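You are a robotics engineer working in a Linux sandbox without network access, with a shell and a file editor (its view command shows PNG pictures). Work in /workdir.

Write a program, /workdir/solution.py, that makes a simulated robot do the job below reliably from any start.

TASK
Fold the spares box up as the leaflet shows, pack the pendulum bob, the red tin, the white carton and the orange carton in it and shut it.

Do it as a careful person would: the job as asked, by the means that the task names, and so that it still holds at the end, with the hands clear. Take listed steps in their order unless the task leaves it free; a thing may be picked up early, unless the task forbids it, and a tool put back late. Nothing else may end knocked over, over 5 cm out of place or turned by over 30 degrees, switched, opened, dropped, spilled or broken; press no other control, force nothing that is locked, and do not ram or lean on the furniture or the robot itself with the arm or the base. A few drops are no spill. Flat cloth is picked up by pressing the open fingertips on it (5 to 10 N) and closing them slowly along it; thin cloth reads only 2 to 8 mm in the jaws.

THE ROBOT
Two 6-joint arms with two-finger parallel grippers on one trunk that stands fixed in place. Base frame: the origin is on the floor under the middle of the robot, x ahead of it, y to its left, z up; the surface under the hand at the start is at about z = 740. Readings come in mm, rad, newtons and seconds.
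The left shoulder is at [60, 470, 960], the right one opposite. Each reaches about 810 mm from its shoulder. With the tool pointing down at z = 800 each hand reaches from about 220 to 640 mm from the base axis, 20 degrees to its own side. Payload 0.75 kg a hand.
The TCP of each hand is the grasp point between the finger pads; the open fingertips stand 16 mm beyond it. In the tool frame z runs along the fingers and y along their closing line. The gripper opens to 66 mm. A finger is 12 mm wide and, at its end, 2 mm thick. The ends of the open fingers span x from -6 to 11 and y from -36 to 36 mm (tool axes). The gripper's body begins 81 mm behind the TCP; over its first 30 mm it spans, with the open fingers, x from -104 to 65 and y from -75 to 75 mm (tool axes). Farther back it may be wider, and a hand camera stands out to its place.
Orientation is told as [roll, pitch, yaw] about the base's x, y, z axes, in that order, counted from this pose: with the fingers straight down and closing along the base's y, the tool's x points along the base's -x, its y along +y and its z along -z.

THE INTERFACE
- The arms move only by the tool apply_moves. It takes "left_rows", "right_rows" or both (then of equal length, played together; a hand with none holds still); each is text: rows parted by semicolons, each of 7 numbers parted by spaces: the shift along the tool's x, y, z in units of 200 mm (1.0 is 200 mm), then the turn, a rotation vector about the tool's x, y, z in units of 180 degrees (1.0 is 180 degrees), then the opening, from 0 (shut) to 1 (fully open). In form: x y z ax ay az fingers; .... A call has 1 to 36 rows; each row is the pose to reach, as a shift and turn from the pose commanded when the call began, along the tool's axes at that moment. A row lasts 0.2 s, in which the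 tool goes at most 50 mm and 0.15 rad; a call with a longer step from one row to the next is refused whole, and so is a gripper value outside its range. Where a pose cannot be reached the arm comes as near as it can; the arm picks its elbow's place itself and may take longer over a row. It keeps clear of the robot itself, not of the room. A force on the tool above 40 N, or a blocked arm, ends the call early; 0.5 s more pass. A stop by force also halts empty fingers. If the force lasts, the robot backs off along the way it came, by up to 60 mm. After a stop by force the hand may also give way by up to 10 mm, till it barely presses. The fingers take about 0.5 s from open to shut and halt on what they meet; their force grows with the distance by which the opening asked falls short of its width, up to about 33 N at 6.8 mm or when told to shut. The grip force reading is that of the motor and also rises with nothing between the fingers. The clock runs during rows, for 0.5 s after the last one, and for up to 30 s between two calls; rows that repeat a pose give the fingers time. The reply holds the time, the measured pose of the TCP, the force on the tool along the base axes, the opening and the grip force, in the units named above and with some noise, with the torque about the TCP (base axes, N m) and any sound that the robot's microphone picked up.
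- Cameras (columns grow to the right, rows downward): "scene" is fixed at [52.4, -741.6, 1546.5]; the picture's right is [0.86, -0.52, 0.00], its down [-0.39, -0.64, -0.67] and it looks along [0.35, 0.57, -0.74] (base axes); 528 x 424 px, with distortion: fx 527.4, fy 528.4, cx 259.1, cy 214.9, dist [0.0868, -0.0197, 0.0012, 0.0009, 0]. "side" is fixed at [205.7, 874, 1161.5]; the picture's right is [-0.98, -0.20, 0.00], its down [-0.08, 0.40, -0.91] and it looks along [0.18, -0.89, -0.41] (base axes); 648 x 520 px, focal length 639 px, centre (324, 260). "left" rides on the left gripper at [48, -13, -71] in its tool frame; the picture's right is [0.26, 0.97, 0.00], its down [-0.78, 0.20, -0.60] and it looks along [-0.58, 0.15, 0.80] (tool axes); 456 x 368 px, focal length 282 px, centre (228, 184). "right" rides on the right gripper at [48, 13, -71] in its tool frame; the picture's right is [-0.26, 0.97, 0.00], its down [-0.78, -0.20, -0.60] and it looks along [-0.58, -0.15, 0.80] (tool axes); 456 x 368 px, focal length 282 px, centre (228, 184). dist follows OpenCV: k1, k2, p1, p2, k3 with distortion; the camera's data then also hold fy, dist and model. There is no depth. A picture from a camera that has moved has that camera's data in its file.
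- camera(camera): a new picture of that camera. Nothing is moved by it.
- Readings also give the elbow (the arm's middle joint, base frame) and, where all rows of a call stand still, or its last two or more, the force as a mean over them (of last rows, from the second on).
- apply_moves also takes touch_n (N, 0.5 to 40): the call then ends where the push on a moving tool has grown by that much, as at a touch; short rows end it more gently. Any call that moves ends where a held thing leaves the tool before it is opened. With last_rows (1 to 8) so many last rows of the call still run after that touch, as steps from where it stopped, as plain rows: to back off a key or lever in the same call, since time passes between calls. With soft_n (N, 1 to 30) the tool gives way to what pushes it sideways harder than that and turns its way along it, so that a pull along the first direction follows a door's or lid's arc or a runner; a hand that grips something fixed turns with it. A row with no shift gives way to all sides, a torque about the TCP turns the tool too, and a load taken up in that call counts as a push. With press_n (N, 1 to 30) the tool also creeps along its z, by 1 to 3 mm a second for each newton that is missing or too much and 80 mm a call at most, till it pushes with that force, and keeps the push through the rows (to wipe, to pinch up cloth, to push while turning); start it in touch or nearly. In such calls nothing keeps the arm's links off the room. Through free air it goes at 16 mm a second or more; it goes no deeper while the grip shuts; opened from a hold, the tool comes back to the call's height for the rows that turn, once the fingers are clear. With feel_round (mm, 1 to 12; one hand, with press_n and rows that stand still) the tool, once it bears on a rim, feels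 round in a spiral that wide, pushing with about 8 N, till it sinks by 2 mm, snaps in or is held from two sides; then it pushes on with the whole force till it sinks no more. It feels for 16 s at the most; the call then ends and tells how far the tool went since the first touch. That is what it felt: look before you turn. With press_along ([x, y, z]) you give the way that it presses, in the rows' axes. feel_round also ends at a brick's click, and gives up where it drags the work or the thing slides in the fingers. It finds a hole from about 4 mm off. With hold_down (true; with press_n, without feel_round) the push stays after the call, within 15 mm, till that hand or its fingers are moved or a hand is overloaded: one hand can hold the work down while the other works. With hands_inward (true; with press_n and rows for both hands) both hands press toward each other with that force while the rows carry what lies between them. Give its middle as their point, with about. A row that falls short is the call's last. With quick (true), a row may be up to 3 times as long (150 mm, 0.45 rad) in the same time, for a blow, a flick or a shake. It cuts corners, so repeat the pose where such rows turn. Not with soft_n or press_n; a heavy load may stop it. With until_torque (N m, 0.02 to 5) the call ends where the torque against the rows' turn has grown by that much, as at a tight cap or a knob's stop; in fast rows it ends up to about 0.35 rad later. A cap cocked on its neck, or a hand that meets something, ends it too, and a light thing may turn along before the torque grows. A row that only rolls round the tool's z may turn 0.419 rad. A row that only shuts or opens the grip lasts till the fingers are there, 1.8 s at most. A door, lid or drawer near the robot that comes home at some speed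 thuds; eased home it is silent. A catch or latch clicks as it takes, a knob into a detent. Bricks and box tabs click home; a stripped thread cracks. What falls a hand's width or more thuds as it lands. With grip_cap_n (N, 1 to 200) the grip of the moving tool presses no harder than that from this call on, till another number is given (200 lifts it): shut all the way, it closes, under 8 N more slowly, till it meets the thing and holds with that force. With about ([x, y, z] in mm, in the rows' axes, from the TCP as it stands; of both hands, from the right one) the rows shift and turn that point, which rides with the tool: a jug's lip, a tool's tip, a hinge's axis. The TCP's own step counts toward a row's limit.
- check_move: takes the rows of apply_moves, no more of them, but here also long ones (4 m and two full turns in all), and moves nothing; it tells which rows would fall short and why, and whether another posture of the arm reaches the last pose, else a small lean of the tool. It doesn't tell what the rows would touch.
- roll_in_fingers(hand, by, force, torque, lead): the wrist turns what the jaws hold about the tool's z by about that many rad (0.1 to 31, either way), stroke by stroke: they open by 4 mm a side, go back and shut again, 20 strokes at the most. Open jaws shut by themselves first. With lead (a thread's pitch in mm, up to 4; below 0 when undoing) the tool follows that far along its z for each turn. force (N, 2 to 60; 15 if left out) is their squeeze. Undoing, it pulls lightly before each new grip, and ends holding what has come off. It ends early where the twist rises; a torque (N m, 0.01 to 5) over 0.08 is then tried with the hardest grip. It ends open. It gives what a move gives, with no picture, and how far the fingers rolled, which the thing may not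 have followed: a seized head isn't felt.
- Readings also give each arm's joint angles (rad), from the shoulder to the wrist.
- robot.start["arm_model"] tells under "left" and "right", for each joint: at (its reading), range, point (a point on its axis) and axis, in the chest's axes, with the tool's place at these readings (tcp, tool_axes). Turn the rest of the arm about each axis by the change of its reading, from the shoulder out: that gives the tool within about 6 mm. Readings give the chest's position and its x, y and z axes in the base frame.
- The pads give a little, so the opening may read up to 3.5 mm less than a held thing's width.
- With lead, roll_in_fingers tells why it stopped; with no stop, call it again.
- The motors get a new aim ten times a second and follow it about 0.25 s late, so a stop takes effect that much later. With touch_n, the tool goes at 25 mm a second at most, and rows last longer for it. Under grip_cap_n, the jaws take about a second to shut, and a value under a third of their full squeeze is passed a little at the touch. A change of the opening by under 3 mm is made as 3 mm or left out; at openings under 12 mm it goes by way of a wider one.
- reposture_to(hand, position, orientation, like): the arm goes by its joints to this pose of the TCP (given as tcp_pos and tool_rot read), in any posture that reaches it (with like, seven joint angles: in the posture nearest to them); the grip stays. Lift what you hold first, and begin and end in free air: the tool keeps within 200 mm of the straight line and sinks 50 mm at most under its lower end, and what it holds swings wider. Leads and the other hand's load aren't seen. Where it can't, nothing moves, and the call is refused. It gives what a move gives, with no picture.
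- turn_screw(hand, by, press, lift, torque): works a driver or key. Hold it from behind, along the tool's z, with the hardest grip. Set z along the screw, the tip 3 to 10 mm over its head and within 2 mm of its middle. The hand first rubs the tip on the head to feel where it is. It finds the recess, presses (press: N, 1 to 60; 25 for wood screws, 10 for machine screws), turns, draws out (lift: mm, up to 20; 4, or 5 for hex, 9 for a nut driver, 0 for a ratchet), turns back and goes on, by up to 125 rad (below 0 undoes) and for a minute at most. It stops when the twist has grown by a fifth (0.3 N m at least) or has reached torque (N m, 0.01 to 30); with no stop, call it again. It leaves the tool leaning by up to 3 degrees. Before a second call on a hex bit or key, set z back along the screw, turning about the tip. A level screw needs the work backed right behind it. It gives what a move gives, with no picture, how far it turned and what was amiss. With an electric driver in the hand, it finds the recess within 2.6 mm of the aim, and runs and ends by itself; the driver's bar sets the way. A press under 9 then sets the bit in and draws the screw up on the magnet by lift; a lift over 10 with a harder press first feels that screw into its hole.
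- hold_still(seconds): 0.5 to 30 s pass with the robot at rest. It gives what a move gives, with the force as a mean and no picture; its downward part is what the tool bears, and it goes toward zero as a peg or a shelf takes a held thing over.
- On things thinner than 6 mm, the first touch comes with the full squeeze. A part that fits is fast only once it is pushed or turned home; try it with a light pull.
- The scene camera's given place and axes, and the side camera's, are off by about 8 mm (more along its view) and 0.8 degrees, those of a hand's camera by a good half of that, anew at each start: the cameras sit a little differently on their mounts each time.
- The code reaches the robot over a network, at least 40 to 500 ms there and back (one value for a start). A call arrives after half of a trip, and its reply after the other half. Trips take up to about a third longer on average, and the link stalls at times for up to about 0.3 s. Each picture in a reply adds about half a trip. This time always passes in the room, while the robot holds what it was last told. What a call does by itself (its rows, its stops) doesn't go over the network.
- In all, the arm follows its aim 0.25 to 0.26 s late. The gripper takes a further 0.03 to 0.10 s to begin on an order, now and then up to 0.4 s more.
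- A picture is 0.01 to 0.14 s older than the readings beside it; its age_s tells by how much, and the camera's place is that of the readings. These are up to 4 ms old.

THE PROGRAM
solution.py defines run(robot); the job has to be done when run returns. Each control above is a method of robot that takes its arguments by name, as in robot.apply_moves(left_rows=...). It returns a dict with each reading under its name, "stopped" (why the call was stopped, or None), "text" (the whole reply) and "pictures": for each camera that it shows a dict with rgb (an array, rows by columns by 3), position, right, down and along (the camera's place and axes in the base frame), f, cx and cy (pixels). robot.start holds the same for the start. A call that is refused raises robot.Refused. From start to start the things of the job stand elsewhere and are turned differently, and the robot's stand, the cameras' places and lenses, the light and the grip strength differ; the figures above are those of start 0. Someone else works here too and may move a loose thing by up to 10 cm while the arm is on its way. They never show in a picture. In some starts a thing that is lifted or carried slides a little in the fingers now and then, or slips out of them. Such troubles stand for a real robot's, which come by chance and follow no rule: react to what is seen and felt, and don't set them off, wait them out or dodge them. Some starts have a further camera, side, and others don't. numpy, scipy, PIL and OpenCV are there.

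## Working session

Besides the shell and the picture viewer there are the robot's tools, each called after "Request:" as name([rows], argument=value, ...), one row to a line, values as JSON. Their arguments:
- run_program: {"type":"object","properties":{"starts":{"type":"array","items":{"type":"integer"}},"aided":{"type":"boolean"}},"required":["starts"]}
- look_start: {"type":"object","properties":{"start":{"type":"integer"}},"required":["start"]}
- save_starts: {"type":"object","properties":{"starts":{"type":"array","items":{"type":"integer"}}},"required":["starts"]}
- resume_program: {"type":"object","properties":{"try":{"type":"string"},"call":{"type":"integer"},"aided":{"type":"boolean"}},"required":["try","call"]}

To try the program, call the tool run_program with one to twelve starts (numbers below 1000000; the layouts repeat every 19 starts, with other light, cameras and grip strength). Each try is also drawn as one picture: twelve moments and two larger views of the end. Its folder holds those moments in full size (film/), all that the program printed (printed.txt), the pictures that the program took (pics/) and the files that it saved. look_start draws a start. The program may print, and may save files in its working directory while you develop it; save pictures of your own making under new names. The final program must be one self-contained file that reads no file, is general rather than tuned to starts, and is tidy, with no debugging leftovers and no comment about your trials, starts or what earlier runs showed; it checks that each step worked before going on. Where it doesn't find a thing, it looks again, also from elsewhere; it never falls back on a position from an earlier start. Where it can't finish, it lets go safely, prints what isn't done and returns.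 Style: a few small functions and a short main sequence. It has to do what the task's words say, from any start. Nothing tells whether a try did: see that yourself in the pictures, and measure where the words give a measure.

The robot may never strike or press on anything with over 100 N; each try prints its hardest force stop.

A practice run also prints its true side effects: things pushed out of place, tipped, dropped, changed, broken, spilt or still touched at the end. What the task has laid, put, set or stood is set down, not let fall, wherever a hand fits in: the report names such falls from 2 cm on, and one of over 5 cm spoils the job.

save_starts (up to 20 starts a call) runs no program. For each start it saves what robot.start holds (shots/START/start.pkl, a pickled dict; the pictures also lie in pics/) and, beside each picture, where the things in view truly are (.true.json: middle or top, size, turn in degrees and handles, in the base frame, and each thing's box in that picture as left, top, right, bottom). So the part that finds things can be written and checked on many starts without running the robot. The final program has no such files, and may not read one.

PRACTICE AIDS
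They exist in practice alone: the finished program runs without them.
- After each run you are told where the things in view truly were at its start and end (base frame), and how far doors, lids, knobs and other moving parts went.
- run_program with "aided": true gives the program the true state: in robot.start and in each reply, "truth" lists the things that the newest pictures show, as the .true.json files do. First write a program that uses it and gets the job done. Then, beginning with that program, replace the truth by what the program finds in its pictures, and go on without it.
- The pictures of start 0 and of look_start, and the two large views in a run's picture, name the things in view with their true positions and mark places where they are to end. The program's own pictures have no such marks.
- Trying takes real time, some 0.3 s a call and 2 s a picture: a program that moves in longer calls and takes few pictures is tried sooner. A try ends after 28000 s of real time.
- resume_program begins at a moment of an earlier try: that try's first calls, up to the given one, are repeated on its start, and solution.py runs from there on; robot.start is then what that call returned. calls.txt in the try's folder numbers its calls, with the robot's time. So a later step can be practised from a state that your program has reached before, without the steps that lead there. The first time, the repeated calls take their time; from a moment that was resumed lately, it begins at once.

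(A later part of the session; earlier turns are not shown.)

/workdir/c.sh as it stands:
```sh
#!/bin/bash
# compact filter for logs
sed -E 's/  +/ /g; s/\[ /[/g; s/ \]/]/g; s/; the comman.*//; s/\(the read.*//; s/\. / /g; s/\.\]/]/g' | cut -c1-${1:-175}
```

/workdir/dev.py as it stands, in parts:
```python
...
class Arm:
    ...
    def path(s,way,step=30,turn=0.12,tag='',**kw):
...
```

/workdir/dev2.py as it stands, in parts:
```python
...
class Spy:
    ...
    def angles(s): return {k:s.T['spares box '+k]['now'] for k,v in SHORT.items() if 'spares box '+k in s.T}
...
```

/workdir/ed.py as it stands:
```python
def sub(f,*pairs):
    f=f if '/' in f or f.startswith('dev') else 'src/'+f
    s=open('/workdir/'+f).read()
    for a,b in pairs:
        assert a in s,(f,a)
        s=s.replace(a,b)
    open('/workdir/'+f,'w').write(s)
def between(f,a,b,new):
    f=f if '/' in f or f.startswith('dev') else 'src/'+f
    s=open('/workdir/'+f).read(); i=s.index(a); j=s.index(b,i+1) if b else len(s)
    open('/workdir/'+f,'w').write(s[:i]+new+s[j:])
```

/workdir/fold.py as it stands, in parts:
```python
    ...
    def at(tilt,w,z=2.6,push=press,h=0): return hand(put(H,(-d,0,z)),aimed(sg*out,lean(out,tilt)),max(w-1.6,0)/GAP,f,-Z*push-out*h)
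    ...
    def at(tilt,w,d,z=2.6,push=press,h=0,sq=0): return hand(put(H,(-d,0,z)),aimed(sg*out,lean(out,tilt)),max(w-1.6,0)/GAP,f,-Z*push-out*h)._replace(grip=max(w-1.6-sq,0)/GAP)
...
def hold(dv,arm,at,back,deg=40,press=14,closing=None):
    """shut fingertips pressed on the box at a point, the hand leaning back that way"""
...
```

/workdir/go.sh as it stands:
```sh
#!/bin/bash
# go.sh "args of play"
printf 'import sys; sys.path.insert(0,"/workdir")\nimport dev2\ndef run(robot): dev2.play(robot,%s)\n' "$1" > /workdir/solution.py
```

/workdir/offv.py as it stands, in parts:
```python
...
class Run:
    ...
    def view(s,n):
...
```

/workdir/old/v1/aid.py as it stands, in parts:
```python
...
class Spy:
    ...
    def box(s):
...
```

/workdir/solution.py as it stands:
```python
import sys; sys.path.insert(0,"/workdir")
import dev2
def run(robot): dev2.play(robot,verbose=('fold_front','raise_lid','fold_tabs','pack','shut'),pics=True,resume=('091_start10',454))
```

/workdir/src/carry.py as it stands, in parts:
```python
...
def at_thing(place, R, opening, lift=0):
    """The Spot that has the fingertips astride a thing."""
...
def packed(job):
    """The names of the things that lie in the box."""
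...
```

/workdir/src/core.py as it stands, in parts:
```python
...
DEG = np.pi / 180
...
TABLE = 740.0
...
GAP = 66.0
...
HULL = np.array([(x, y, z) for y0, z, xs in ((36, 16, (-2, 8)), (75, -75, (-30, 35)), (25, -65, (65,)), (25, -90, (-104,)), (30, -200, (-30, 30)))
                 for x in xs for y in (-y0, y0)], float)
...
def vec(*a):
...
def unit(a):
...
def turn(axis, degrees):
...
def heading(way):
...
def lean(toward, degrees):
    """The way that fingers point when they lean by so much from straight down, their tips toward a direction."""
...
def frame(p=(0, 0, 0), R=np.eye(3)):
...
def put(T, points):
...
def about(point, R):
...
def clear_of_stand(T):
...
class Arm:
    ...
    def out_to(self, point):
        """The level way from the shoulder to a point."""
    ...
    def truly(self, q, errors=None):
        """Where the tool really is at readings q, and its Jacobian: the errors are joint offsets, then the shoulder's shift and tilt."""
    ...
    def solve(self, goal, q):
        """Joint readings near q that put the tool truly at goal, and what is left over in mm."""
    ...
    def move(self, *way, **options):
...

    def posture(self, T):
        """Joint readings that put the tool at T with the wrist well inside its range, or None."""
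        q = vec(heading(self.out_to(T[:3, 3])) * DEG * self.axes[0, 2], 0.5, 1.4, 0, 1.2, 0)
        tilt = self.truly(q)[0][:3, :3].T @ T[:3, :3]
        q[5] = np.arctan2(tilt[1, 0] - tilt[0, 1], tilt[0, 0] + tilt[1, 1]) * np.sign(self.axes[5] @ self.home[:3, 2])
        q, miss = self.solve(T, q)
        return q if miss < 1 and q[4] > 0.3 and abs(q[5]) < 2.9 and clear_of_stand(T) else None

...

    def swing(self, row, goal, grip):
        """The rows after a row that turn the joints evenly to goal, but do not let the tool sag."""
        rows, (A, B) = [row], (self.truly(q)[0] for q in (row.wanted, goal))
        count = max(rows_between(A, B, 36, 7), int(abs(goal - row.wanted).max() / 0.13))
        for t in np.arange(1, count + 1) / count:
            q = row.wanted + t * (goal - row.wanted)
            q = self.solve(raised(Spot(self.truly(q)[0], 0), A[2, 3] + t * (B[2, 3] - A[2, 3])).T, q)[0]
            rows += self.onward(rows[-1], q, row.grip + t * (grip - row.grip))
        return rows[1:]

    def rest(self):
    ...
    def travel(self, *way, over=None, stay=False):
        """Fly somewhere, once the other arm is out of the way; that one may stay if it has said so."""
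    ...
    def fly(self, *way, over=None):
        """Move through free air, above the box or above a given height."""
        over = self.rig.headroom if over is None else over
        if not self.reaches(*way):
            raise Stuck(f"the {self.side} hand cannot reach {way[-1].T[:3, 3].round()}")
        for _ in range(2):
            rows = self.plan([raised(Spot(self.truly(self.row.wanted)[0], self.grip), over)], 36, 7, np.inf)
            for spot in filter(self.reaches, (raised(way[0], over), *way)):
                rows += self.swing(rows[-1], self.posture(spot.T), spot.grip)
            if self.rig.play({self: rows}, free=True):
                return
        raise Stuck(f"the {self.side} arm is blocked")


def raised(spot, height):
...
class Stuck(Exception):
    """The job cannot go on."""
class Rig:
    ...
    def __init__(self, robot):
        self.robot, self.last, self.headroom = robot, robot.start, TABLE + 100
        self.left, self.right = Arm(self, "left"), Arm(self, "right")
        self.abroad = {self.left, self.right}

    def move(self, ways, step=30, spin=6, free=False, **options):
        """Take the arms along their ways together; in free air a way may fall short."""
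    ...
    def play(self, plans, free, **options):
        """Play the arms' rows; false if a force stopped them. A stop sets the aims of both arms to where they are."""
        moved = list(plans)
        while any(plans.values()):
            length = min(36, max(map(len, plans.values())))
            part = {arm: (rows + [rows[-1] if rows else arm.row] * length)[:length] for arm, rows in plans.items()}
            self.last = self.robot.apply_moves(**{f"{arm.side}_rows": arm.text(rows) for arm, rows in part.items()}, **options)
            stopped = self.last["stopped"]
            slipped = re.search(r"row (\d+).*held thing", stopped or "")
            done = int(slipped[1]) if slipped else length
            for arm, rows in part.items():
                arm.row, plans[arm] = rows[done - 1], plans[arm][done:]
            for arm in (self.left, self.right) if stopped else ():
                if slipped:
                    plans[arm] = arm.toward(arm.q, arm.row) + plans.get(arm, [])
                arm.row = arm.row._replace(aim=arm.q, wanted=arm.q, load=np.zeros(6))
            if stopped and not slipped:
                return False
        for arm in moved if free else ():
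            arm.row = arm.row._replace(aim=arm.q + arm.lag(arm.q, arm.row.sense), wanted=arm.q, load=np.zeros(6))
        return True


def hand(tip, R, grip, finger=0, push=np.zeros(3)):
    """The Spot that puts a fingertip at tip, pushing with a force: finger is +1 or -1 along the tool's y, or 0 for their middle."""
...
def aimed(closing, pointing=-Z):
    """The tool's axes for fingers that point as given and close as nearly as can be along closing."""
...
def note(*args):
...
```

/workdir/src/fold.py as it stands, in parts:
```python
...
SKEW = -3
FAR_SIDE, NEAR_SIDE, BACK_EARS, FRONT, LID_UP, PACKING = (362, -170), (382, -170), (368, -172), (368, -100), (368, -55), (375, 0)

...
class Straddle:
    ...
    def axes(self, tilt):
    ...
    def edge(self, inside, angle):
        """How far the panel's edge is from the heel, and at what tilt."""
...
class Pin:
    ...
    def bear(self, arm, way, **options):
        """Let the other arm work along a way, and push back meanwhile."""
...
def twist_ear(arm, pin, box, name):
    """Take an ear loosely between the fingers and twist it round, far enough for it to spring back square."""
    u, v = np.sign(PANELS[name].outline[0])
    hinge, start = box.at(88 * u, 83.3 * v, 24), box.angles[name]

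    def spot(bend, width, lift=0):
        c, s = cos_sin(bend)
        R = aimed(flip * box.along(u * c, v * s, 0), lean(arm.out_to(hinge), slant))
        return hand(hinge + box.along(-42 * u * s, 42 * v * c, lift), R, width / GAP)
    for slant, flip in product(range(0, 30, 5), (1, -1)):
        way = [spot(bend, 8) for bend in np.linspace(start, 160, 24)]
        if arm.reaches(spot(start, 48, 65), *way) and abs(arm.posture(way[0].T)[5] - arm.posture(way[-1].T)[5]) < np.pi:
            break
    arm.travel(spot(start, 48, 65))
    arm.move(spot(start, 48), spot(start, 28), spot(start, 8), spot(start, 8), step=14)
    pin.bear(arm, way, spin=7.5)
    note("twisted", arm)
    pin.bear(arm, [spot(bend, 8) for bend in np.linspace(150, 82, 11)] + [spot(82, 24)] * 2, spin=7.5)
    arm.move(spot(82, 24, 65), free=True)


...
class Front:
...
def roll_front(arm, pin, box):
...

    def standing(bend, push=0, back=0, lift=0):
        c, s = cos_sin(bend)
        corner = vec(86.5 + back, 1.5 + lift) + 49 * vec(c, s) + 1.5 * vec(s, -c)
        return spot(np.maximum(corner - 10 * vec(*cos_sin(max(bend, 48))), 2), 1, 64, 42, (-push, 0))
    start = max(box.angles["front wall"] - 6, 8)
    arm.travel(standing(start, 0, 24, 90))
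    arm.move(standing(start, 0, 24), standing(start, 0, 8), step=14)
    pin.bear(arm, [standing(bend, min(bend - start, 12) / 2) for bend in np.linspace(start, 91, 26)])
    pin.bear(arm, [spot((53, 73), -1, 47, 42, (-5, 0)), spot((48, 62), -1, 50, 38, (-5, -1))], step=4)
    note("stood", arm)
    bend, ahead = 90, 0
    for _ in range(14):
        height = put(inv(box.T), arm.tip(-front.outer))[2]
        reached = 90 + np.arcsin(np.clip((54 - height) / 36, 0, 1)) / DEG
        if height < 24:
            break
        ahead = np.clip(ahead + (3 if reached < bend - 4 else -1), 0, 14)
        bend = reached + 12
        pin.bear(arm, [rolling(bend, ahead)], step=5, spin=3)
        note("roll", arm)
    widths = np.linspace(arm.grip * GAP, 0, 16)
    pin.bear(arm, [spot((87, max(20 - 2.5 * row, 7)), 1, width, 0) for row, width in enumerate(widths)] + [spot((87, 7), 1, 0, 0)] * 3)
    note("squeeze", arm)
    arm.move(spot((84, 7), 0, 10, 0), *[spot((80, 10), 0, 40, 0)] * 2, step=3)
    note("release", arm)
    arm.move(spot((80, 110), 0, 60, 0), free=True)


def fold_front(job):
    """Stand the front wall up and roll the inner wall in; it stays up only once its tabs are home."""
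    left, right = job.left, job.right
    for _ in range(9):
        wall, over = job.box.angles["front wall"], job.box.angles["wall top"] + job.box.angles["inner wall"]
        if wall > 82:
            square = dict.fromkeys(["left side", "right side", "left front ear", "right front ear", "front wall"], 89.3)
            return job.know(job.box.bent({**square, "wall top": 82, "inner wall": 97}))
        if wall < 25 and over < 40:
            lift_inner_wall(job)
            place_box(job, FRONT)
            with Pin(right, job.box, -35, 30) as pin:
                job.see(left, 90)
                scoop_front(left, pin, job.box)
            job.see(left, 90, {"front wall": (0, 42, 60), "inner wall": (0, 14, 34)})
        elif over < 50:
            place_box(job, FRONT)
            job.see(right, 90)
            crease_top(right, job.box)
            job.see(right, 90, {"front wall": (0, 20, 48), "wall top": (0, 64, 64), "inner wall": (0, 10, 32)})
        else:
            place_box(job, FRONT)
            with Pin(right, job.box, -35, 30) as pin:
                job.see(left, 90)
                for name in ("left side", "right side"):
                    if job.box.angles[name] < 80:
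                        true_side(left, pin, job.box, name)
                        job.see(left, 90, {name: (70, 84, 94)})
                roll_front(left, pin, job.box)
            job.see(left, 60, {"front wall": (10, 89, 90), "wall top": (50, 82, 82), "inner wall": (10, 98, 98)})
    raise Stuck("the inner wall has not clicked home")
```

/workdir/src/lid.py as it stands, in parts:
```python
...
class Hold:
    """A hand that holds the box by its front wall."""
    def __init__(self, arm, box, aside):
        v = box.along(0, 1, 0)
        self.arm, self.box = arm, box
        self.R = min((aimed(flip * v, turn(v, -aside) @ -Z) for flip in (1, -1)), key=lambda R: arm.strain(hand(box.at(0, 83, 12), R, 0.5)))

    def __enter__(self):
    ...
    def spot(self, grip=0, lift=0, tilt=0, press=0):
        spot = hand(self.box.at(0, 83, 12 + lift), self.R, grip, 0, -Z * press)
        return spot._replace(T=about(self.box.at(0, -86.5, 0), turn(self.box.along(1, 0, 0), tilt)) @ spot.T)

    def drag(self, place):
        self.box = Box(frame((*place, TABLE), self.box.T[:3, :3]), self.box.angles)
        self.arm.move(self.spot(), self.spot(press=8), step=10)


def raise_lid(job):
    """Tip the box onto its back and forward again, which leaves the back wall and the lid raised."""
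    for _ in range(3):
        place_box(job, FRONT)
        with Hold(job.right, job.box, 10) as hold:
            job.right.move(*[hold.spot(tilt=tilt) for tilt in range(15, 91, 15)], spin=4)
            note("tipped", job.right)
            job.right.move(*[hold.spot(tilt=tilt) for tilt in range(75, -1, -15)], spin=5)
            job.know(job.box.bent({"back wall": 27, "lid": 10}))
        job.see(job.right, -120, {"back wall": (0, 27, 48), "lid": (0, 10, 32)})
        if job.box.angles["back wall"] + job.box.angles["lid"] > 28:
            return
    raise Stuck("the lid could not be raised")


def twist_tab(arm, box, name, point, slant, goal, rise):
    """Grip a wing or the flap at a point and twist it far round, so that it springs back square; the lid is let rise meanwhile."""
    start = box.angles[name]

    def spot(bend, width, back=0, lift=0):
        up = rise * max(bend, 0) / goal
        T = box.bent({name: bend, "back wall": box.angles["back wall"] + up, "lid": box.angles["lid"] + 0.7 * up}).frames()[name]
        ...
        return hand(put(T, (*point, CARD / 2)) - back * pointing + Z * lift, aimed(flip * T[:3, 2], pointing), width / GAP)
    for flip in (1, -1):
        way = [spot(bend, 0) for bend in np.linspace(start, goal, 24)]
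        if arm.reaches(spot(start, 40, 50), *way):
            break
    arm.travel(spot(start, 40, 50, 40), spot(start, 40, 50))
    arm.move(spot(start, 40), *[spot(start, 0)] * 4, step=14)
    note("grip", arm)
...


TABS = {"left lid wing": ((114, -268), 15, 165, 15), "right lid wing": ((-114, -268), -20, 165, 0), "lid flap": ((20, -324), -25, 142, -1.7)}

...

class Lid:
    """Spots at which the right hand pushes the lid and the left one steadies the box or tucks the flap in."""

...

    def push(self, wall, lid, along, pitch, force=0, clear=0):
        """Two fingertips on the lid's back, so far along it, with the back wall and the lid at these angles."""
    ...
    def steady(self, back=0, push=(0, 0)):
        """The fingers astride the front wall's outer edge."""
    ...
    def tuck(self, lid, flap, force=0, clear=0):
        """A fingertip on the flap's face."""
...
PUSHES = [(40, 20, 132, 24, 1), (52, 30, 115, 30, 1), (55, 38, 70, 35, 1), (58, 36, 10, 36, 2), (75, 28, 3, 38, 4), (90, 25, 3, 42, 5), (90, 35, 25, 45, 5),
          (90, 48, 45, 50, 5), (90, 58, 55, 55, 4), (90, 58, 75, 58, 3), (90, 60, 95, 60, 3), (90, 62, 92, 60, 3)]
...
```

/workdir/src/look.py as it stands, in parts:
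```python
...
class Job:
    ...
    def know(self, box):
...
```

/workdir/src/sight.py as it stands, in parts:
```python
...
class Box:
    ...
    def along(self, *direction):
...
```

```bash
cd /workdir; python3 - <<'EOF'
from ed import *
between('core.py','    def posture(self, T):','    def swing(','''    def posture(self, T, near=None):
        """Joint readings that put the tool at T with the wrist well inside its range, or None."""
        q = vec(heading(self.out_to(T[:3, 3])) * DEG * self.axes[0, 2], 0.5, 1.4, 0, 1.2, 0)
        tilt = self.truly(q)[0][:3, :3].T @ T[:3, :3]
        q[5] = np.arctan2(tilt[1, 0] - tilt[0, 1], tilt[0, 0] + tilt[1, 1]) * np.sign(self.axes[5] @ self.home[:3, 2])
        q, miss = self.solve(T, q if near is None else near)
        return q if miss < 1 and q[4] > 0.3 and abs(q[5]) < 2.9 and clear_of_stand(T) else None

    def strain(self, *way):
        """How far the wrist has to twist to follow a way; infinite if it is out of reach."""
        q, most = None, 0
        for spot in way:
            q = self.posture(spot.T, q)
            if q is None:
                return np.inf
            most = max(most, abs(q[5]))
        return most

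    def reaches(self, *way):
        return self.strain(*way) < np.inf

''')
sub('core.py',('''            for spot in filter(self.reaches, (raised(way[0], over), *way)):
                rows += self.swing(rows[-1], self.posture(spot.T), spot.grip)
''','''            q = self.posture(way[0].T)
            for spot in (raised(way[0], over), *way):
                near = self.posture(spot.T, q)
                if near is not None:
                    rows, q = rows + self.swing(rows[-1], near, spot.grip), near
'''))
sub('fold.py',('''        if arm.reaches(spot(start, 48, 65), *way) and abs(arm.posture(way[0].T)[5] - arm.posture(way[-1].T)[5]) < np.pi:
''','''        if arm.reaches(spot(start, 48, 65), *way):
'''),
('np.linspace(start, 91, 26)])','np.linspace(start, 86, 26)])'),
('standing(bend, min(bend - start, 12) / 2)','standing(bend, np.interp(bend, (start, start + 12, 86), (0, 6, 3)))'),
('[spot((53, 73), -1, 47, 42, (-5, 0)), spot((48, 62), -1, 50, 38, (-5, -1))]','[spot((54, 74), -1, 49, 42, (-2, 0)), spot((48, 62), -1, 53, 38, (-2, -1))]'),
('''    widths = np.linspace(arm.grip * GAP, 0, 16)
    pin.bear(arm, [spot((87, max(20 - 2.5 * row, 7)), 1, width, 0) for row, width in enumerate(widths)] + [spot((87, 7), 1, 0, 0)] * 3)
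''','''    wide = arm.width + 6
    pin.bear(arm, [spot((90, 16), 1, wide, 0), spot((90, 6), 1, wide, 0, (0, -2))], step=4)
    note("low", arm)
    pin.bear(arm, [spot((88, 6), 1, width, 0) for width in (*np.linspace(wide, 0, 12), 0, 0, 0, 0)])
'''),
('if job.box.angles[name] < 80:','if job.box.angles[name] < 83:'))
sub('lid.py',('''        spot = hand(self.box.at(0, 83, 12 + lift), self.R, grip, 0, -Z * press)
        return spot._replace(T=about(self.box.at(0, -86.5, 0), turn(self.box.along(1, 0, 0), tilt)) @ spot.T)
''','''        """The hand's Spot, with the box tilted about its back edge."""
        spot = hand(self.box.at(0, 83, 12 + lift), self.box.T[:3, :3] @ self.R, grip, 0, -Z * press)
        return spot._replace(T=frame(Z * tilt / 13) @ about(self.box.at(0, -86.5, 0), turn(self.box.along(1, 0, 0), tilt)) @ spot.T)
'''),
('''        v = box.along(0, 1, 0)
        self.arm, self.box = arm, box
        self.R = min((aimed(flip * v, turn(v, -aside) @ -Z) for flip in (1, -1)), key=lambda R: arm.strain(hand(box.at(0, 83, 12), R, 0.5)))
''','''        self.arm, self.box = arm, box
        self.R = min((aimed(flip * Y, turn(Y, -aside) @ -Z) for flip in (1, -1)), key=lambda R: arm.strain(hand(box.at(0, 83, 12), R, 0.5)))
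'''),
('''        self.box = Box(frame((*place, TABLE), self.box.T[:3, :3]), self.box.angles)
        self.arm.move(self.spot(), self.spot(press=8), step=10)
''','''        self.box = Box(frame((*place, TABLE)), self.box.angles)
        self.arm.move(self.spot(), self.spot(press=8), step=10)
        return self.box.T
'''),
('''    for flip in (1, -1):
        way = [spot(bend, 0) for bend in np.linspace(start, goal, 24)]
        if arm.reaches(spot(start, 40, 50), *way):
            break
    arm.travel(spot(start, 40, 50, 40), spot(start, 40, 50))
''','''    for slant, flip in product(aslant * vec(1, 0.7, 0.4, 0), (1, -1)):
        way = [spot(bend, 0) for bend in np.linspace(start, goal, 24)]
        if arm.reaches(spot(start, 40, 40, 40), spot(start, 40, 40), *way):
            break
    arm.travel(spot(start, 40, 40, 40), spot(start, 40, 40))
'''),('def twist_tab(arm, box, name, point, slant, goal, rise)','def twist_tab(arm, box, name, point, aslant, goal, rise)'))
between('lid.py','TABS = {','class Lid','''TABS = {"left lid wing": ((365, -55), (114, -268), 15, 165, 15), "right lid wing": ((385, -55), (-114, -268), -20, 165, 0),
        "lid flap": ((372, -55), (20, -324), -25, 142, -1.7)}


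def fold_tabs(job):
    """Fold the lid's wings and flap, and draw the box to where it is packed."""
    lid = {"back wall": (0, 24, 48), "lid": (0, 13, 32)}
    with Hold(job.left, job.box, 20) as hold:
        for name, (place, point, aslant, goal, rise) in TABS.items():
            square = 0.55 * goal
            job.know(Box(hold.drag(place), job.box.angles))
            job.see(job.right, -200)
            for _ in range(3):
                if job.box.angles[name] < square - 12:
                    twist_tab(job.right, job.box, name, point, aslant, goal, rise)
                    job.see(job.right, -200, {name: (-10, square, 110), **lid})
            if job.box.angles[name] < square - 12:
                raise Stuck(f"the {name} is not folded")
        job.right.rest()
        job.know(Box(hold.drag(PACKING), job.box.angles))
    job.see(job.left, 0)


''')
sub('fold.py',('FRONT, LID_UP, PACKING = (362, -170), (382, -170), (368, -172), (368, -100), (368, -55), (375, 0)','FRONT, PACKING = (362, -170), (382, -170), (368, -172), (368, -100), (375, 0)'))
EOF
grep -n "posture" src/*.py | grep -v "^src/core"
```

```text
(no output)
```

Request:
resume_program(try="091_start10", call=454, aided=true)

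```text
start 10: the program ran to its end; ended at 2070 s after 399 calls; force stops 1, the hardest at 40 N; side effects: none; picture: runs/094_start10/film.png
truly, at the start (base frame, mm): spares box middle [401.0, -394.0, 741.0], turned 145.0 degrees; pendulum bob middle [571.0, -166.0, 749.0], turned 122.0 degrees; spares box inside top [400.0, -395.0, 743.0], turned 145.0 degrees; red tin middle [492.0, -25.0, 749.0], turned 122.0 degrees; white carton middle [353.0, 233.0, 749.0], turned 93.0 degrees; orange carton middle [323.0, 72.0, 750.0], turned -86.0 degrees; spares box back wall middle [337.0, -485.0, 741.0], turned to -0.0 degrees (shut 90.0, open 0.0); spares box right side middle [311.0, -330.0, 741.0], turned to 0.0 degrees (shut 90.0, open 0.0); spares box left side middle [492.0, -458.0, 741.0], turned to 0.0 degrees (shut 90.0, open 0.0); spares box right back ear middle [247.0, -420.0, 741.0], turned to 0.0 degrees (shut 90.0, open 0.0); spares box front wall middle [466.0, -303.0, 741.0], turned to -0.0 degrees (shut 90.0, open 0.0); spares box left back ear middle [428.0, -548.0, 741.0], turned to 0.0 degrees (shut 90.0, open 0.0); pendulum spider middle [452.0, 180.0, 765.0], turned -92.0 degrees; spares box wall top middle [482.0, -280.0, 741.0], turned to -0.0 degrees (shut 90.0, open 0.0); spares box right front ear middle [376.0, -238.0, 741.0], turned to -0.0 degrees (shut 90.0, open 0.0); spares box left front ear middle [557.0, -366.0, 741.0], turned to -0.0 degrees (shut 90.0, open 0.0)
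truly, at the end (base frame, mm): spares box middle [374.0, 0.0, 741.0], turned 180.0 degrees; spares box inside top [374.0, -2.0, 743.0], turned 180.0 degrees; red tin middle [401.0, 311.0, 749.0], turned 147.0 degrees; white carton middle [326.0, 270.0, 749.0], turned 94.0 degrees; orange carton middle [305.0, 393.0, 750.0], turned -27.0 degrees; spares box right side middle [287.0, 0.0, 766.0], turned to 88.6 degrees (shut 90.0, open 0.0); spares box right back ear middle [314.0, -89.0, 767.0], turned to 78.3 degrees (shut 90.0, open 0.0); spares box wall top middle [375.0, 83.0, 791.0], turned to 75.7 degrees (shut 90.0, open 0.0); spares box right front ear middle [317.0, 83.0, 767.0], turned to 89.6 degrees (shut 90.0, open 0.0); spares box inner wall middle [375.0, 80.0, 768.0], turned to 103.2 degrees (shut 90.0, open 0.0); spares box front wall middle [375.0, 87.0, 766.0], turned to 89.6 degrees (shut 90.0, open 0.0); spares box right lid wing middle [291.0, -198.0, 815.0], turned to 87.1 degrees (shut 90.0, open 0.0); spares box back wall middle [374.0, -110.0, 749.0], turned to 17.8 degrees (shut 90.0, open 0.0); spares box left back ear middle [434.0, -89.0, 767.0], turned to 79.2 degrees (shut 90.0, open 0.0); spares box left side middle [462.0, 0.0, 766.0], turned to 88.6 degrees (shut 90.0, open 0.0); spares box left front ear middle [432.0, 83.0, 767.0], turned to 89.6 degrees (shut 90.0, open 0.0)
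truly, parts that move: spares box back wall turns from 90 (shut) to 0 (open) degrees: -0 at the start, -0.6 to 60.9 on the way, 17.8 at the end; spares box right side turns from 90 (shut) to 0 (open) degrees: 0 at the start, 0 to 90.7 on the way, 88.6 at the end; spares box left side turns from 90 (shut) to 0 (open) degrees: 0 at the start, 0 to 91.1 on the way, 88.6 at the end; spares box right back ear turns from 90 (shut) to 0 (open) degrees: 0 at the start, 0 to 86.9 on the way, 78.3 at the end; spares box front wall turns from 90 (shut) to 0 (open) degrees: -0 at the start, -0 to 90.7 on the way, 89.6 at the end; spares box left back ear turns from 90 (shut) to 0 (open) degrees: 0 at the start, 0 to 86.9 on the way, 79.2 at the end; spares box wall top turns from 90 (shut) to 0 (open) degrees: -0 at the start, -0.1 to 97.7 on the way, 75.7 at the end; spares box right front ear turns from 90 (shut) to 0 (open) degrees: -0 at the start, -0 to 94.8 on the way, 89.6 at the end
```

```bash
cd /workdir; cat runs/094*/log.txt | sed -n '/stood/,$p' | grep -v "trued" | awk '!/ roll /|| (n++%3==0)' | ./c.sh | head -70
```

```text
530 stood [2.9 86.1 37.1] [-2.1 44.2 70.2] [-9 11 7] g 52.0 1.4 box 372 -105 -3 | F=88 T=49 I=30 RS=81 LS=81 RF=93 LF=92
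532 roll [2.4 91 28.1] [0.2 48 46.2] [-8 11 6] g 45.1 1.2 box 372 -105 -3 | F=86 T=71 I=43 RS=86 LS=86 RF=89 LF=89
538 roll [-1 88.4 29.2] [-1 56 29.1] [-11 17 5] g 30.8 1.7 box 372 -105 -3 | F=88 T=94 I=46 RS=90 LS=90 RF=90 LF=90
!! 539 STOP row 2 (left hand): the held thing left the tool
543 low [-1.1 86.9 7.9] [-1.2 55.3 8] [2 -4 5] g 30.0 0.9 box 372 -105 -3 | F=90 T=97 I=58 RS=90 LS=90 RF=90 LF=90
545 squeeze [-1.4 86.7 6] [-1.5 76.7 6.1] [13 -22 0] g 8.4 18.6 box 372 -105 -3 | F=90 T=71 I=110 RS=89 LS=89 RF=90 LF=90
547 release [-0.4 99.8 9.1] [-0.4 59.3 9.1] [-11 19 3] g 38.9 0.1 box 372 -105 -3 | F=90 T=70 I=109 RS=89 LS=89 RF=90 LF=90
554 see [-1.9 0.6 0.1] n529 m0.2% box 371 -106 -3 | F=90 T=70(+12) I=109(-11) RS=89 LS=89 RF=90(-7) LF=90(-4)
== fold_front done at call 554, 1307 s, real 196 s cpu 8
558 hold [0.6 88 10.4] [0.5 78.2 10.4] [-1 -1 5] g 8.2 24.0 box 371 -105 -3 | F=90 RB=77 LB=78
!! 559 STOP row 24 (right hand): the force on the tool passed its limit (array([378., -216., 941]), array([-2., -1., -10]), [2.073, 1.443, -1.253])
!! 559 heard: click, click
560 tipped [-0.7 -85.4 205.8] [-0.6 -85.1 195.8] [-2 -2 -10] g 8.4 24.0 box 369 -181 -3 t91 | F=90 RB=87 LB=87 B=61
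567 see [-3.6 -0.6 0.4] n475 m0.1% box 379 -106 -4 | F~90 RB=78(-3) LB=79(-4) B=20(+3) LID=14(-4)
== raise_lid done at call 567, 1348 s, real 226 s cpu 9
571 hold [2.6 88.7 11.4] [2.6 78.9 11.4] [3 -6 4] g 8.2 24.0 box 379 -107 -4 | B=20 LID~14
576 see [-3.8 0.6 0.5] n329 m0.0% box 367 -56 0 | B~20 LID~14
579 grip [113.4 -239.5 95.1] [113.4 -241.5 92.2] [-2 -1 4] g 1.9 23.6 box 367 -55 0 | B~20 LID=15
581 twisted [52.6 -196 145] [54.6 -191.2 147.9] [13 4 -4] g 4.3 24.4 box 367 -55 0 t2 | B~20 LID=26 LW=150 FL=-17
589 see [-3.3 -0.2 0.7] n344 m0.2% box 366 -54 0 | B~20(+6) LID~15(-3) LW~88 FL=-6(+6)
594 see [-2.9 -0.2 0.3] n323 m0.2% box 385 -53 0 | B~20(+6) LID~15(-4) LW~88 FL=-6(+6)
597 grip [-109.9 -236.5 102.8] [-109.9 -238.6 100] [-3 -2 2] g 1.9 23.9 box 386 -53 0 | B~20 LID=15 LW~88 FL=-6
599 twisted [-50.4 -237.6 103] [-52.6 -233.9 108] [-10 -3 3] g 5.0 24.3 box 390 -51 1 | B~20 LID=8 LW~88 RW=147 FL=-18
607 see [-3.7 -0.5 0] n421 m0.3% box 389 -51 0 | B~20(+5) LID~8 LW~88 RW=87 FL=-7(+7)
612 see [-2.9 -0 0.8] n464 m0.1% box 378 -52 0 | B~20(+5) LID~8 LW~88 RW=87 FL=-7(+7)
615 grip [22.1 -292.3 120] [22.1 -294.1 117.1] [-7 0 4] g 1.9 24.3 box 378 -51 0 | B~20 LID=10 LW=88 RW~87 FL=-1
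617 twisted [22 -252.1 97.9] [22 -252.7 101.3] [-5 -6 4] g 1.9 24.3 box 376 -53 0 | B~20 LID=14 LW=88 RW=87 FL=140
625 see [-2.8 -1.1 0.8] n464 m0.0% box 374 -53 0 | B~20 LID~12 LW~88 RW~87 FL=76
633 see [-4 1.3 0.2] n289 m0.0% box 374 0 0 | B=18 LID~12 LW~88 RW=87(+3) FL~76
== fold_tabs done at call 633, 1584 s, real 440 s cpu 15
645 see [-3.4 0.8 0.3] n282 m0.0% box 374 0 0 | B=18 LID~12(-3)
655 find pendulum bob [208 -167] -0.00 [-125.3 -660.8] dyaw -12
655 find red tin [208 -167] -0.00 [-198.7 -475.9] dyaw 33
655 find orange carton [489 76] 0.12 [177.8 -315.6] dyaw 35
655 find white carton [234 70] 0.25 [-97.4 -198.5] dyaw -82
667 see [-3.3 1.7 0.3] n343 m0.0% box 374 0 0 | B=18(+3) LID~12(-4)
677 find pendulum bob [208 -166] -0.00 [-125.2 -660] dyaw -12
677 find red tin [208 -166] -0.00 [-198.6 -475.1] dyaw 33
677 find orange carton [488 76] 0.12 [176.8 -315.8] dyaw 35
677 find white carton [236 59] 0.19 [-95.3 -209.6] dyaw -59
689 see [-3.1 0.7 0.3] n316 m0.0% box 374 0 0 | B=18(+3) LID~12(-4)
699 find pendulum bob [208 -167] -0.00 [-124.9 -661] dyaw -12
699 find red tin [208 -167] -0.00 [-198.3 -476.1] dyaw 33
699 find orange carton [489 77] 0.13 [178.1 -314.8] dyaw 35
699 find white carton [238 71] 0.25 [-93 -197.6] dyaw -82
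711 see [-2.7 1.4 0.3] n351 m0.0% box 374 0 0 | B=18(+4) LID~12(-5)
721 find pendulum bob [208 -166] -0.00 [-124.5 -660.2] dyaw -12
721 find red tin [208 -166] -0.00 [-197.9 -475.3] dyaw 33
721 find orange carton [488 75] 0.13 [177.5 -317] dyaw 35
721 find white carton [242 71] 0.26 [-88.6 -197.9] dyaw -82
733 see [-3.4 1.2 0.2] n326 m0.0% box 374 0 0 | B=18(+5) LID~12(-6)
743 find pendulum bob [208 -166] -0.00 [-125.2 -660.4] dyaw -12
743 find red tin [208 -166] -0.00 [-198.6 -475.5] dyaw 33
743 find orange carton [489 75] 0.13 [177.8 -317.2] dyaw 35
743 find white carton [238 71] 0.25 [-93.3 -198.1] dyaw -82
751 find orange carton [309 389] 0.64 [-1.7 -2.8] dyaw 0
755 see [-2.6 1.3 0.3] n335 m0.0% box 374 0 0 | B=18(+6) LID~12(-7)
765 find pendulum bob [208 -166] -0.00 [-124.5 -660.3] dyaw -12
765 find red tin [208 -166] -0.00 [-197.9 -475.4] dyaw 33
765 find orange carton [489 76] 0.13 [178.5 -316.1] dyaw 35
765 find white carton [235 71] 0.25 [-95.6 -198] dyaw -82
773 find orange carton [310 389] 0.64 [-0.7 -2.8] dyaw 0
777 see [-3.8 0.5 0.2] n317 m0.0% box 374 0 0 | B=18(+5) LID~12(-7)
787 find pendulum bob [207 -167] -0.00 [-125.6 -661.1] dyaw -62
787 find red tin [207 -167] -0.00 [-199 -476.2] dyaw 33
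787 find orange carton [488 78] 0.13 [177.4 -313.9] dyaw 35
787 find white carton [228 70] 0.28 [-102.7 -198.8] dyaw -82
795 find orange carton [309 389] 0.65 [-1.7 -2.8] dyaw 1
799 see [-3.8 0.6 0.3] n278 m0.1% box 374 0 0 | B=18(+5) LID~12(-8)
809 find pendulum bob [207 -167] -0.00 [-125.6 -661] dyaw -62
```

```bash
cd /workdir; cat > /tmp/t.py <<'EOF'
import sys; sys.path.insert(0,'/workdir')
from offv import *
R=Run('094_start10'); v=R.view([n for n in R.ns if n>640][0]); job=R.job; arm=job.left; print(v.arm.side)
for y in (0,20,40):
  box=Box(frame((375,y,740)))
  for name,cell in CELLS.items():
    place=box.at(*cell,3); print(y,name,end=': ')
    for slant in (0,8,16,24):
      for flip in (1,-1):
        R_=aimed(flip*X,lean(-Y,slant)); down=at_thing(place,R_,54)
        print('%d/%d'%(slant,flip),['%.1f'%arm.strain(s) for s in (down,raised(down,TABLE+105),down._replace(T=frame(unit(arm.out_to(place)) * 8) @ down.T))],end=' ')
    print()
EOF
python3 /tmp/t.py | tr -d "',"
```

```text
left
0 orange carton: 0/1 [0.5 0.5 inf] 0/-1 [2.6 2.6 2.6] 8/1 [0.6 0.5 0.6] 8/-1 [2.6 2.6 2.6] 16/1 [0.7 0.6 0.7] 16/-1 [2.5 2.5 2.5] 24/1 [0.8 0.8 0.8] 24/-1 [2.3 2.4 2.3] 
0 white carton: 0/1 [inf inf inf] 0/-1 [inf inf inf] 8/1 [inf 0.6 inf] 8/-1 [2.5 2.5 inf] 16/1 [0.8 0.7 0.8] 16/-1 [2.4 2.4 2.4] 24/1 [0.9 0.8 0.9] 24/-1 [2.2 2.3 2.2] 
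0 pendulum bob: 0/1 [0.6 0.6 0.6] 0/-1 [2.6 2.6 2.6] 8/1 [0.7 0.6 0.7] 8/-1 [2.5 2.5 2.5] 16/1 [0.8 0.8 0.8] 16/-1 [2.3 2.4 2.3] 24/1 [1.1 0.9 1.1] 24/-1 [2.0 2.2 2.1] 
0 red tin: 0/1 [0.7 0.7 0.7] 0/-1 [2.5 2.5 2.5] 8/1 [0.8 0.7 0.8] 8/-1 [2.4 2.4 2.4] 16/1 [0.9 0.9 0.9] 16/-1 [2.2 2.3 2.2] 24/1 [1.1 1.0 1.1] 24/-1 [2.0 2.1 2.0] 
20 orange carton: 0/1 [0.5 0.5 0.5] 0/-1 [2.6 2.6 2.6] 8/1 [0.6 0.6 0.6] 8/-1 [2.5 2.6 2.5] 16/1 [0.7 0.7 0.7] 16/-1 [2.4 2.5 2.4] 24/1 [0.9 0.8 0.9] 24/-1 [2.2 2.3 2.2] 
20 white carton: 0/1 [inf inf inf] 0/-1 [inf inf inf] 8/1 [0.7 0.7 0.7] 8/-1 [2.4 2.5 2.4] 16/1 [0.8 0.8 0.8] 16/-1 [2.3 2.4 2.3] 24/1 [1.0 0.9 1.0] 24/-1 [2.1 2.2 2.2] 
20 pendulum bob: 0/1 [0.6 0.6 0.6] 0/-1 [2.5 2.5 2.5] 8/1 [0.7 0.7 0.7] 8/-1 [2.4 2.5 2.4] 16/1 [0.9 0.8 0.9] 16/-1 [2.3 2.3 2.3] 24/1 [1.2 1.0 1.1] 24/-1 [2.0 2.1 2.0] 
20 red tin: 0/1 [0.7 0.7 0.7] 0/-1 [2.4 2.4 2.4] 8/1 [0.8 0.8 0.8] 8/-1 [2.3 2.4 2.3] 16/1 [1.0 0.9 0.9] 16/-1 [2.2 2.2 2.2] 24/1 [1.2 1.1 1.2] 24/-1 [1.9 2.1 1.9] 
40 orange carton: 0/1 [0.5 0.5 0.5] 0/-1 [2.6 2.6 2.6] 8/1 [0.6 0.6 0.6] 8/-1 [2.5 2.5 2.5] 16/1 [0.7 0.7 0.7] 16/-1 [2.4 2.4 2.4] 24/1 [1.0 0.9 0.9] 24/-1 [2.2 2.3 2.2] 
40 white carton: 0/1 [0.7 0.7 inf] 0/-1 [2.5 2.5 2.5] 8/1 [0.7 0.7 0.7] 8/-1 [2.4 2.4 2.4] 16/1 [0.8 0.8 0.8] 16/-1 [2.3 2.3 2.3] 24/1 [1.0 0.9 1.0] 24/-1 [2.1 2.2 2.1] 
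40 pendulum bob: 0/1 [0.6 0.6 0.6] 0/-1 [2.5 2.5 2.5] 8/1 [0.7 0.7 0.7] 8/-1 [2.4 2.4 2.4] 16/1 [0.9 0.8 0.9] 16/-1 [2.2 2.3 2.2] 24/1 [1.2 1.0 1.2] 24/-1 [1.9 2.1 1.9] 
40 red tin: 0/1 [0.7 0.7 0.7] 0/-1 [2.4 2.4 2.4] 8/1 [0.8 0.8 0.8] 8/-1 [2.3 2.3 2.3] 16/1 [1.0 0.9 1.0] 16/-1 [2.1 2.2 2.1] 24/1 [1.3 1.1 1.2] 24/-1 [1.9 2.0 1.9] 
```

```bash
cd /workdir; python3 - <<'EOF'
from ed import *
sub('core.py',('self.robot, self.last, self.headroom = robot, robot.start, TABLE + 100','self.robot, self.last, self.headroom, self.heard = robot, robot.start, TABLE + 100, ""'),
('''            stopped = self.last["stopped"]
''','''            self.heard += str(self.last.get("heard", ""))
            stopped = self.last["stopped"]
'''))
sub('fold.py',('(368, -100), (375, 0)','(368, -100), (368, 45)'),
('''def fold_front(job):''','''def press_home(arm, box):
    """Press on the front wall's top, which drives the tabs into their slots."""
    def spot(lift, press=0):
        return hand(box.at(0, 82, 53 + lift), R, 0.6, 0, -Z * press)
    for slant, flip in product((0, 10, 20), (1, -1)):
        R = aimed(flip * box.along(1, 0, 0), lean(box.along(0, -1, 0), slant))
        if arm.strain(spot(50), spot(-15)) < 2:
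            break
    arm.travel(spot(50))
    arm.move(spot(8), spot(0, 4), spot(-2, 12), spot(-2, 20), spot(-2, 20), step=10)
    note("home", arm)
    arm.move(spot(0), spot(50), free=True)


def fold_front(job):'''),
('''    left, right = job.left, job.right
    for _ in range(9):''','''    left, right, job.rig.heard = job.left, job.right, ""
    for _ in range(9):'''),
('''        if wall > 82:
''','''        if wall > 82:
            for _ in range(3):
                press_home(left, job.box)
                if "click" in job.rig.heard:
                    break
'''))
sub('lid.py',('for tilt in range(15, 91, 15)]','for tilt in range(14, 85, 14)]'),('for tilt in range(75, -1, -15)]','for tilt in range(70, -1, -14)]'),('Z * tilt / 13','Z * tilt / 20'))
EOF
cat > /tmp/t.py <<'EOF'
import sys; sys.path.insert(0,'/workdir')
from offv import *
R=Run('094_start10'); job=R.job
for n in R.ns:
    if 560<n<650: R.view(n)
for place in ((375,0),(368,45),(368,20)):
    job.know(Box(frame((*place,740)),{'back wall':18,'lid':12})); lid=Lid(job); L,Rr=job.left,job.right
    under=lid.push(18,12,135,20,clear=12)
    f=lambda arm,s:(lambda q:'--' if q is None else '%.1f'%q[4])(arm.posture(s.T))
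    print(place,'L',[f(L,s) for s in (lid.steady(60),lid.steady(),lid.tuck(68,80,0,20),lid.tuck(68,108),lid.tuck(80,108),raised(lid.tuck(78,90,0,60),870))],
      'R',[f(Rr,s) for s in [under._replace(T=frame(-70*lid.v+15*Z)@under.T),under]+[lid.push(*w) for w in PUSHES]+[lid.push(90,90,92,60),lid.push(90,90,92,60,0,90)]], put(under.T,HULL)[:,2].min()-740)
EOF
python3 /tmp/t.py | tr -d "',"; grep -n "fold_tabs done\|raise_lid done\|fold_front done" runs/094*/log.txt
```

```text
(375 0) L [0.5 0.4 0.7 0.6 0.6 0.7] R [1.3 1.2 1.1 0.9 0.8 0.8 0.7 0.6 0.6 0.6 0.6 0.6 0.7 0.7 0.6 0.8] 5.037124111684193
(368 45) L [0.5 0.5 0.7 0.6 0.6 0.7] R [1.2 1.2 1.0 0.8 0.7 0.7 0.7 0.6 0.6 0.6 0.6 0.7 0.7 0.7 0.7 0.8] 5.037124111684193
(368 20) L [0.5 0.5 0.7 0.6 0.6 0.7] R [1.3 1.2 1.0 0.9 0.8 0.7 0.7 0.6 0.6 0.6 0.6 0.6 0.7 0.7 0.6 0.8] 5.037124111684193
28:== fold_front done at call 554, 1307 s, real 196 s cpu 8
34:== raise_lid done at call 567, 1348 s, real 226 s cpu 9
49:== fold_tabs done at call 633, 1584 s, real 440 s cpu 15
```

```bash
cd /workdir && ls && wc -l src/* && cat solution.py && cat go.sh && cat dev2.py
```

```text
__pycache__
boxfit.py
build.py
c.sh
cal3.py
cal4.py
cal5.py
cal_fit.pkl
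calan.py
calan2.py
colstat.py
dev.py
dev2.py
ed.py
exp.py
fold.py
fran.py
go.sh
itemstat.py
kan.py
last.sh
layouts.py
logs.sh
mont.py
off.py
offv.py
old
pics
rect1.py
rectall.py
runs
shots
solution.py
src
start0
strip.py
t1.py
t2.py
t3.py
t4.py
t_cal.py
t_search.py
t_things.py
tips.py
v
viz.py
      0 src/__pycache__
    180 src/carry.py
    338 src/core.py
    383 src/fold.py
      1 src/head.txt
    162 src/lid.py
     72 src/look.py
     35 src/main.py
    285 src/sight.py
     79 src/things.py
   1535 totalwc: src/__pycache__: Is a directory
```

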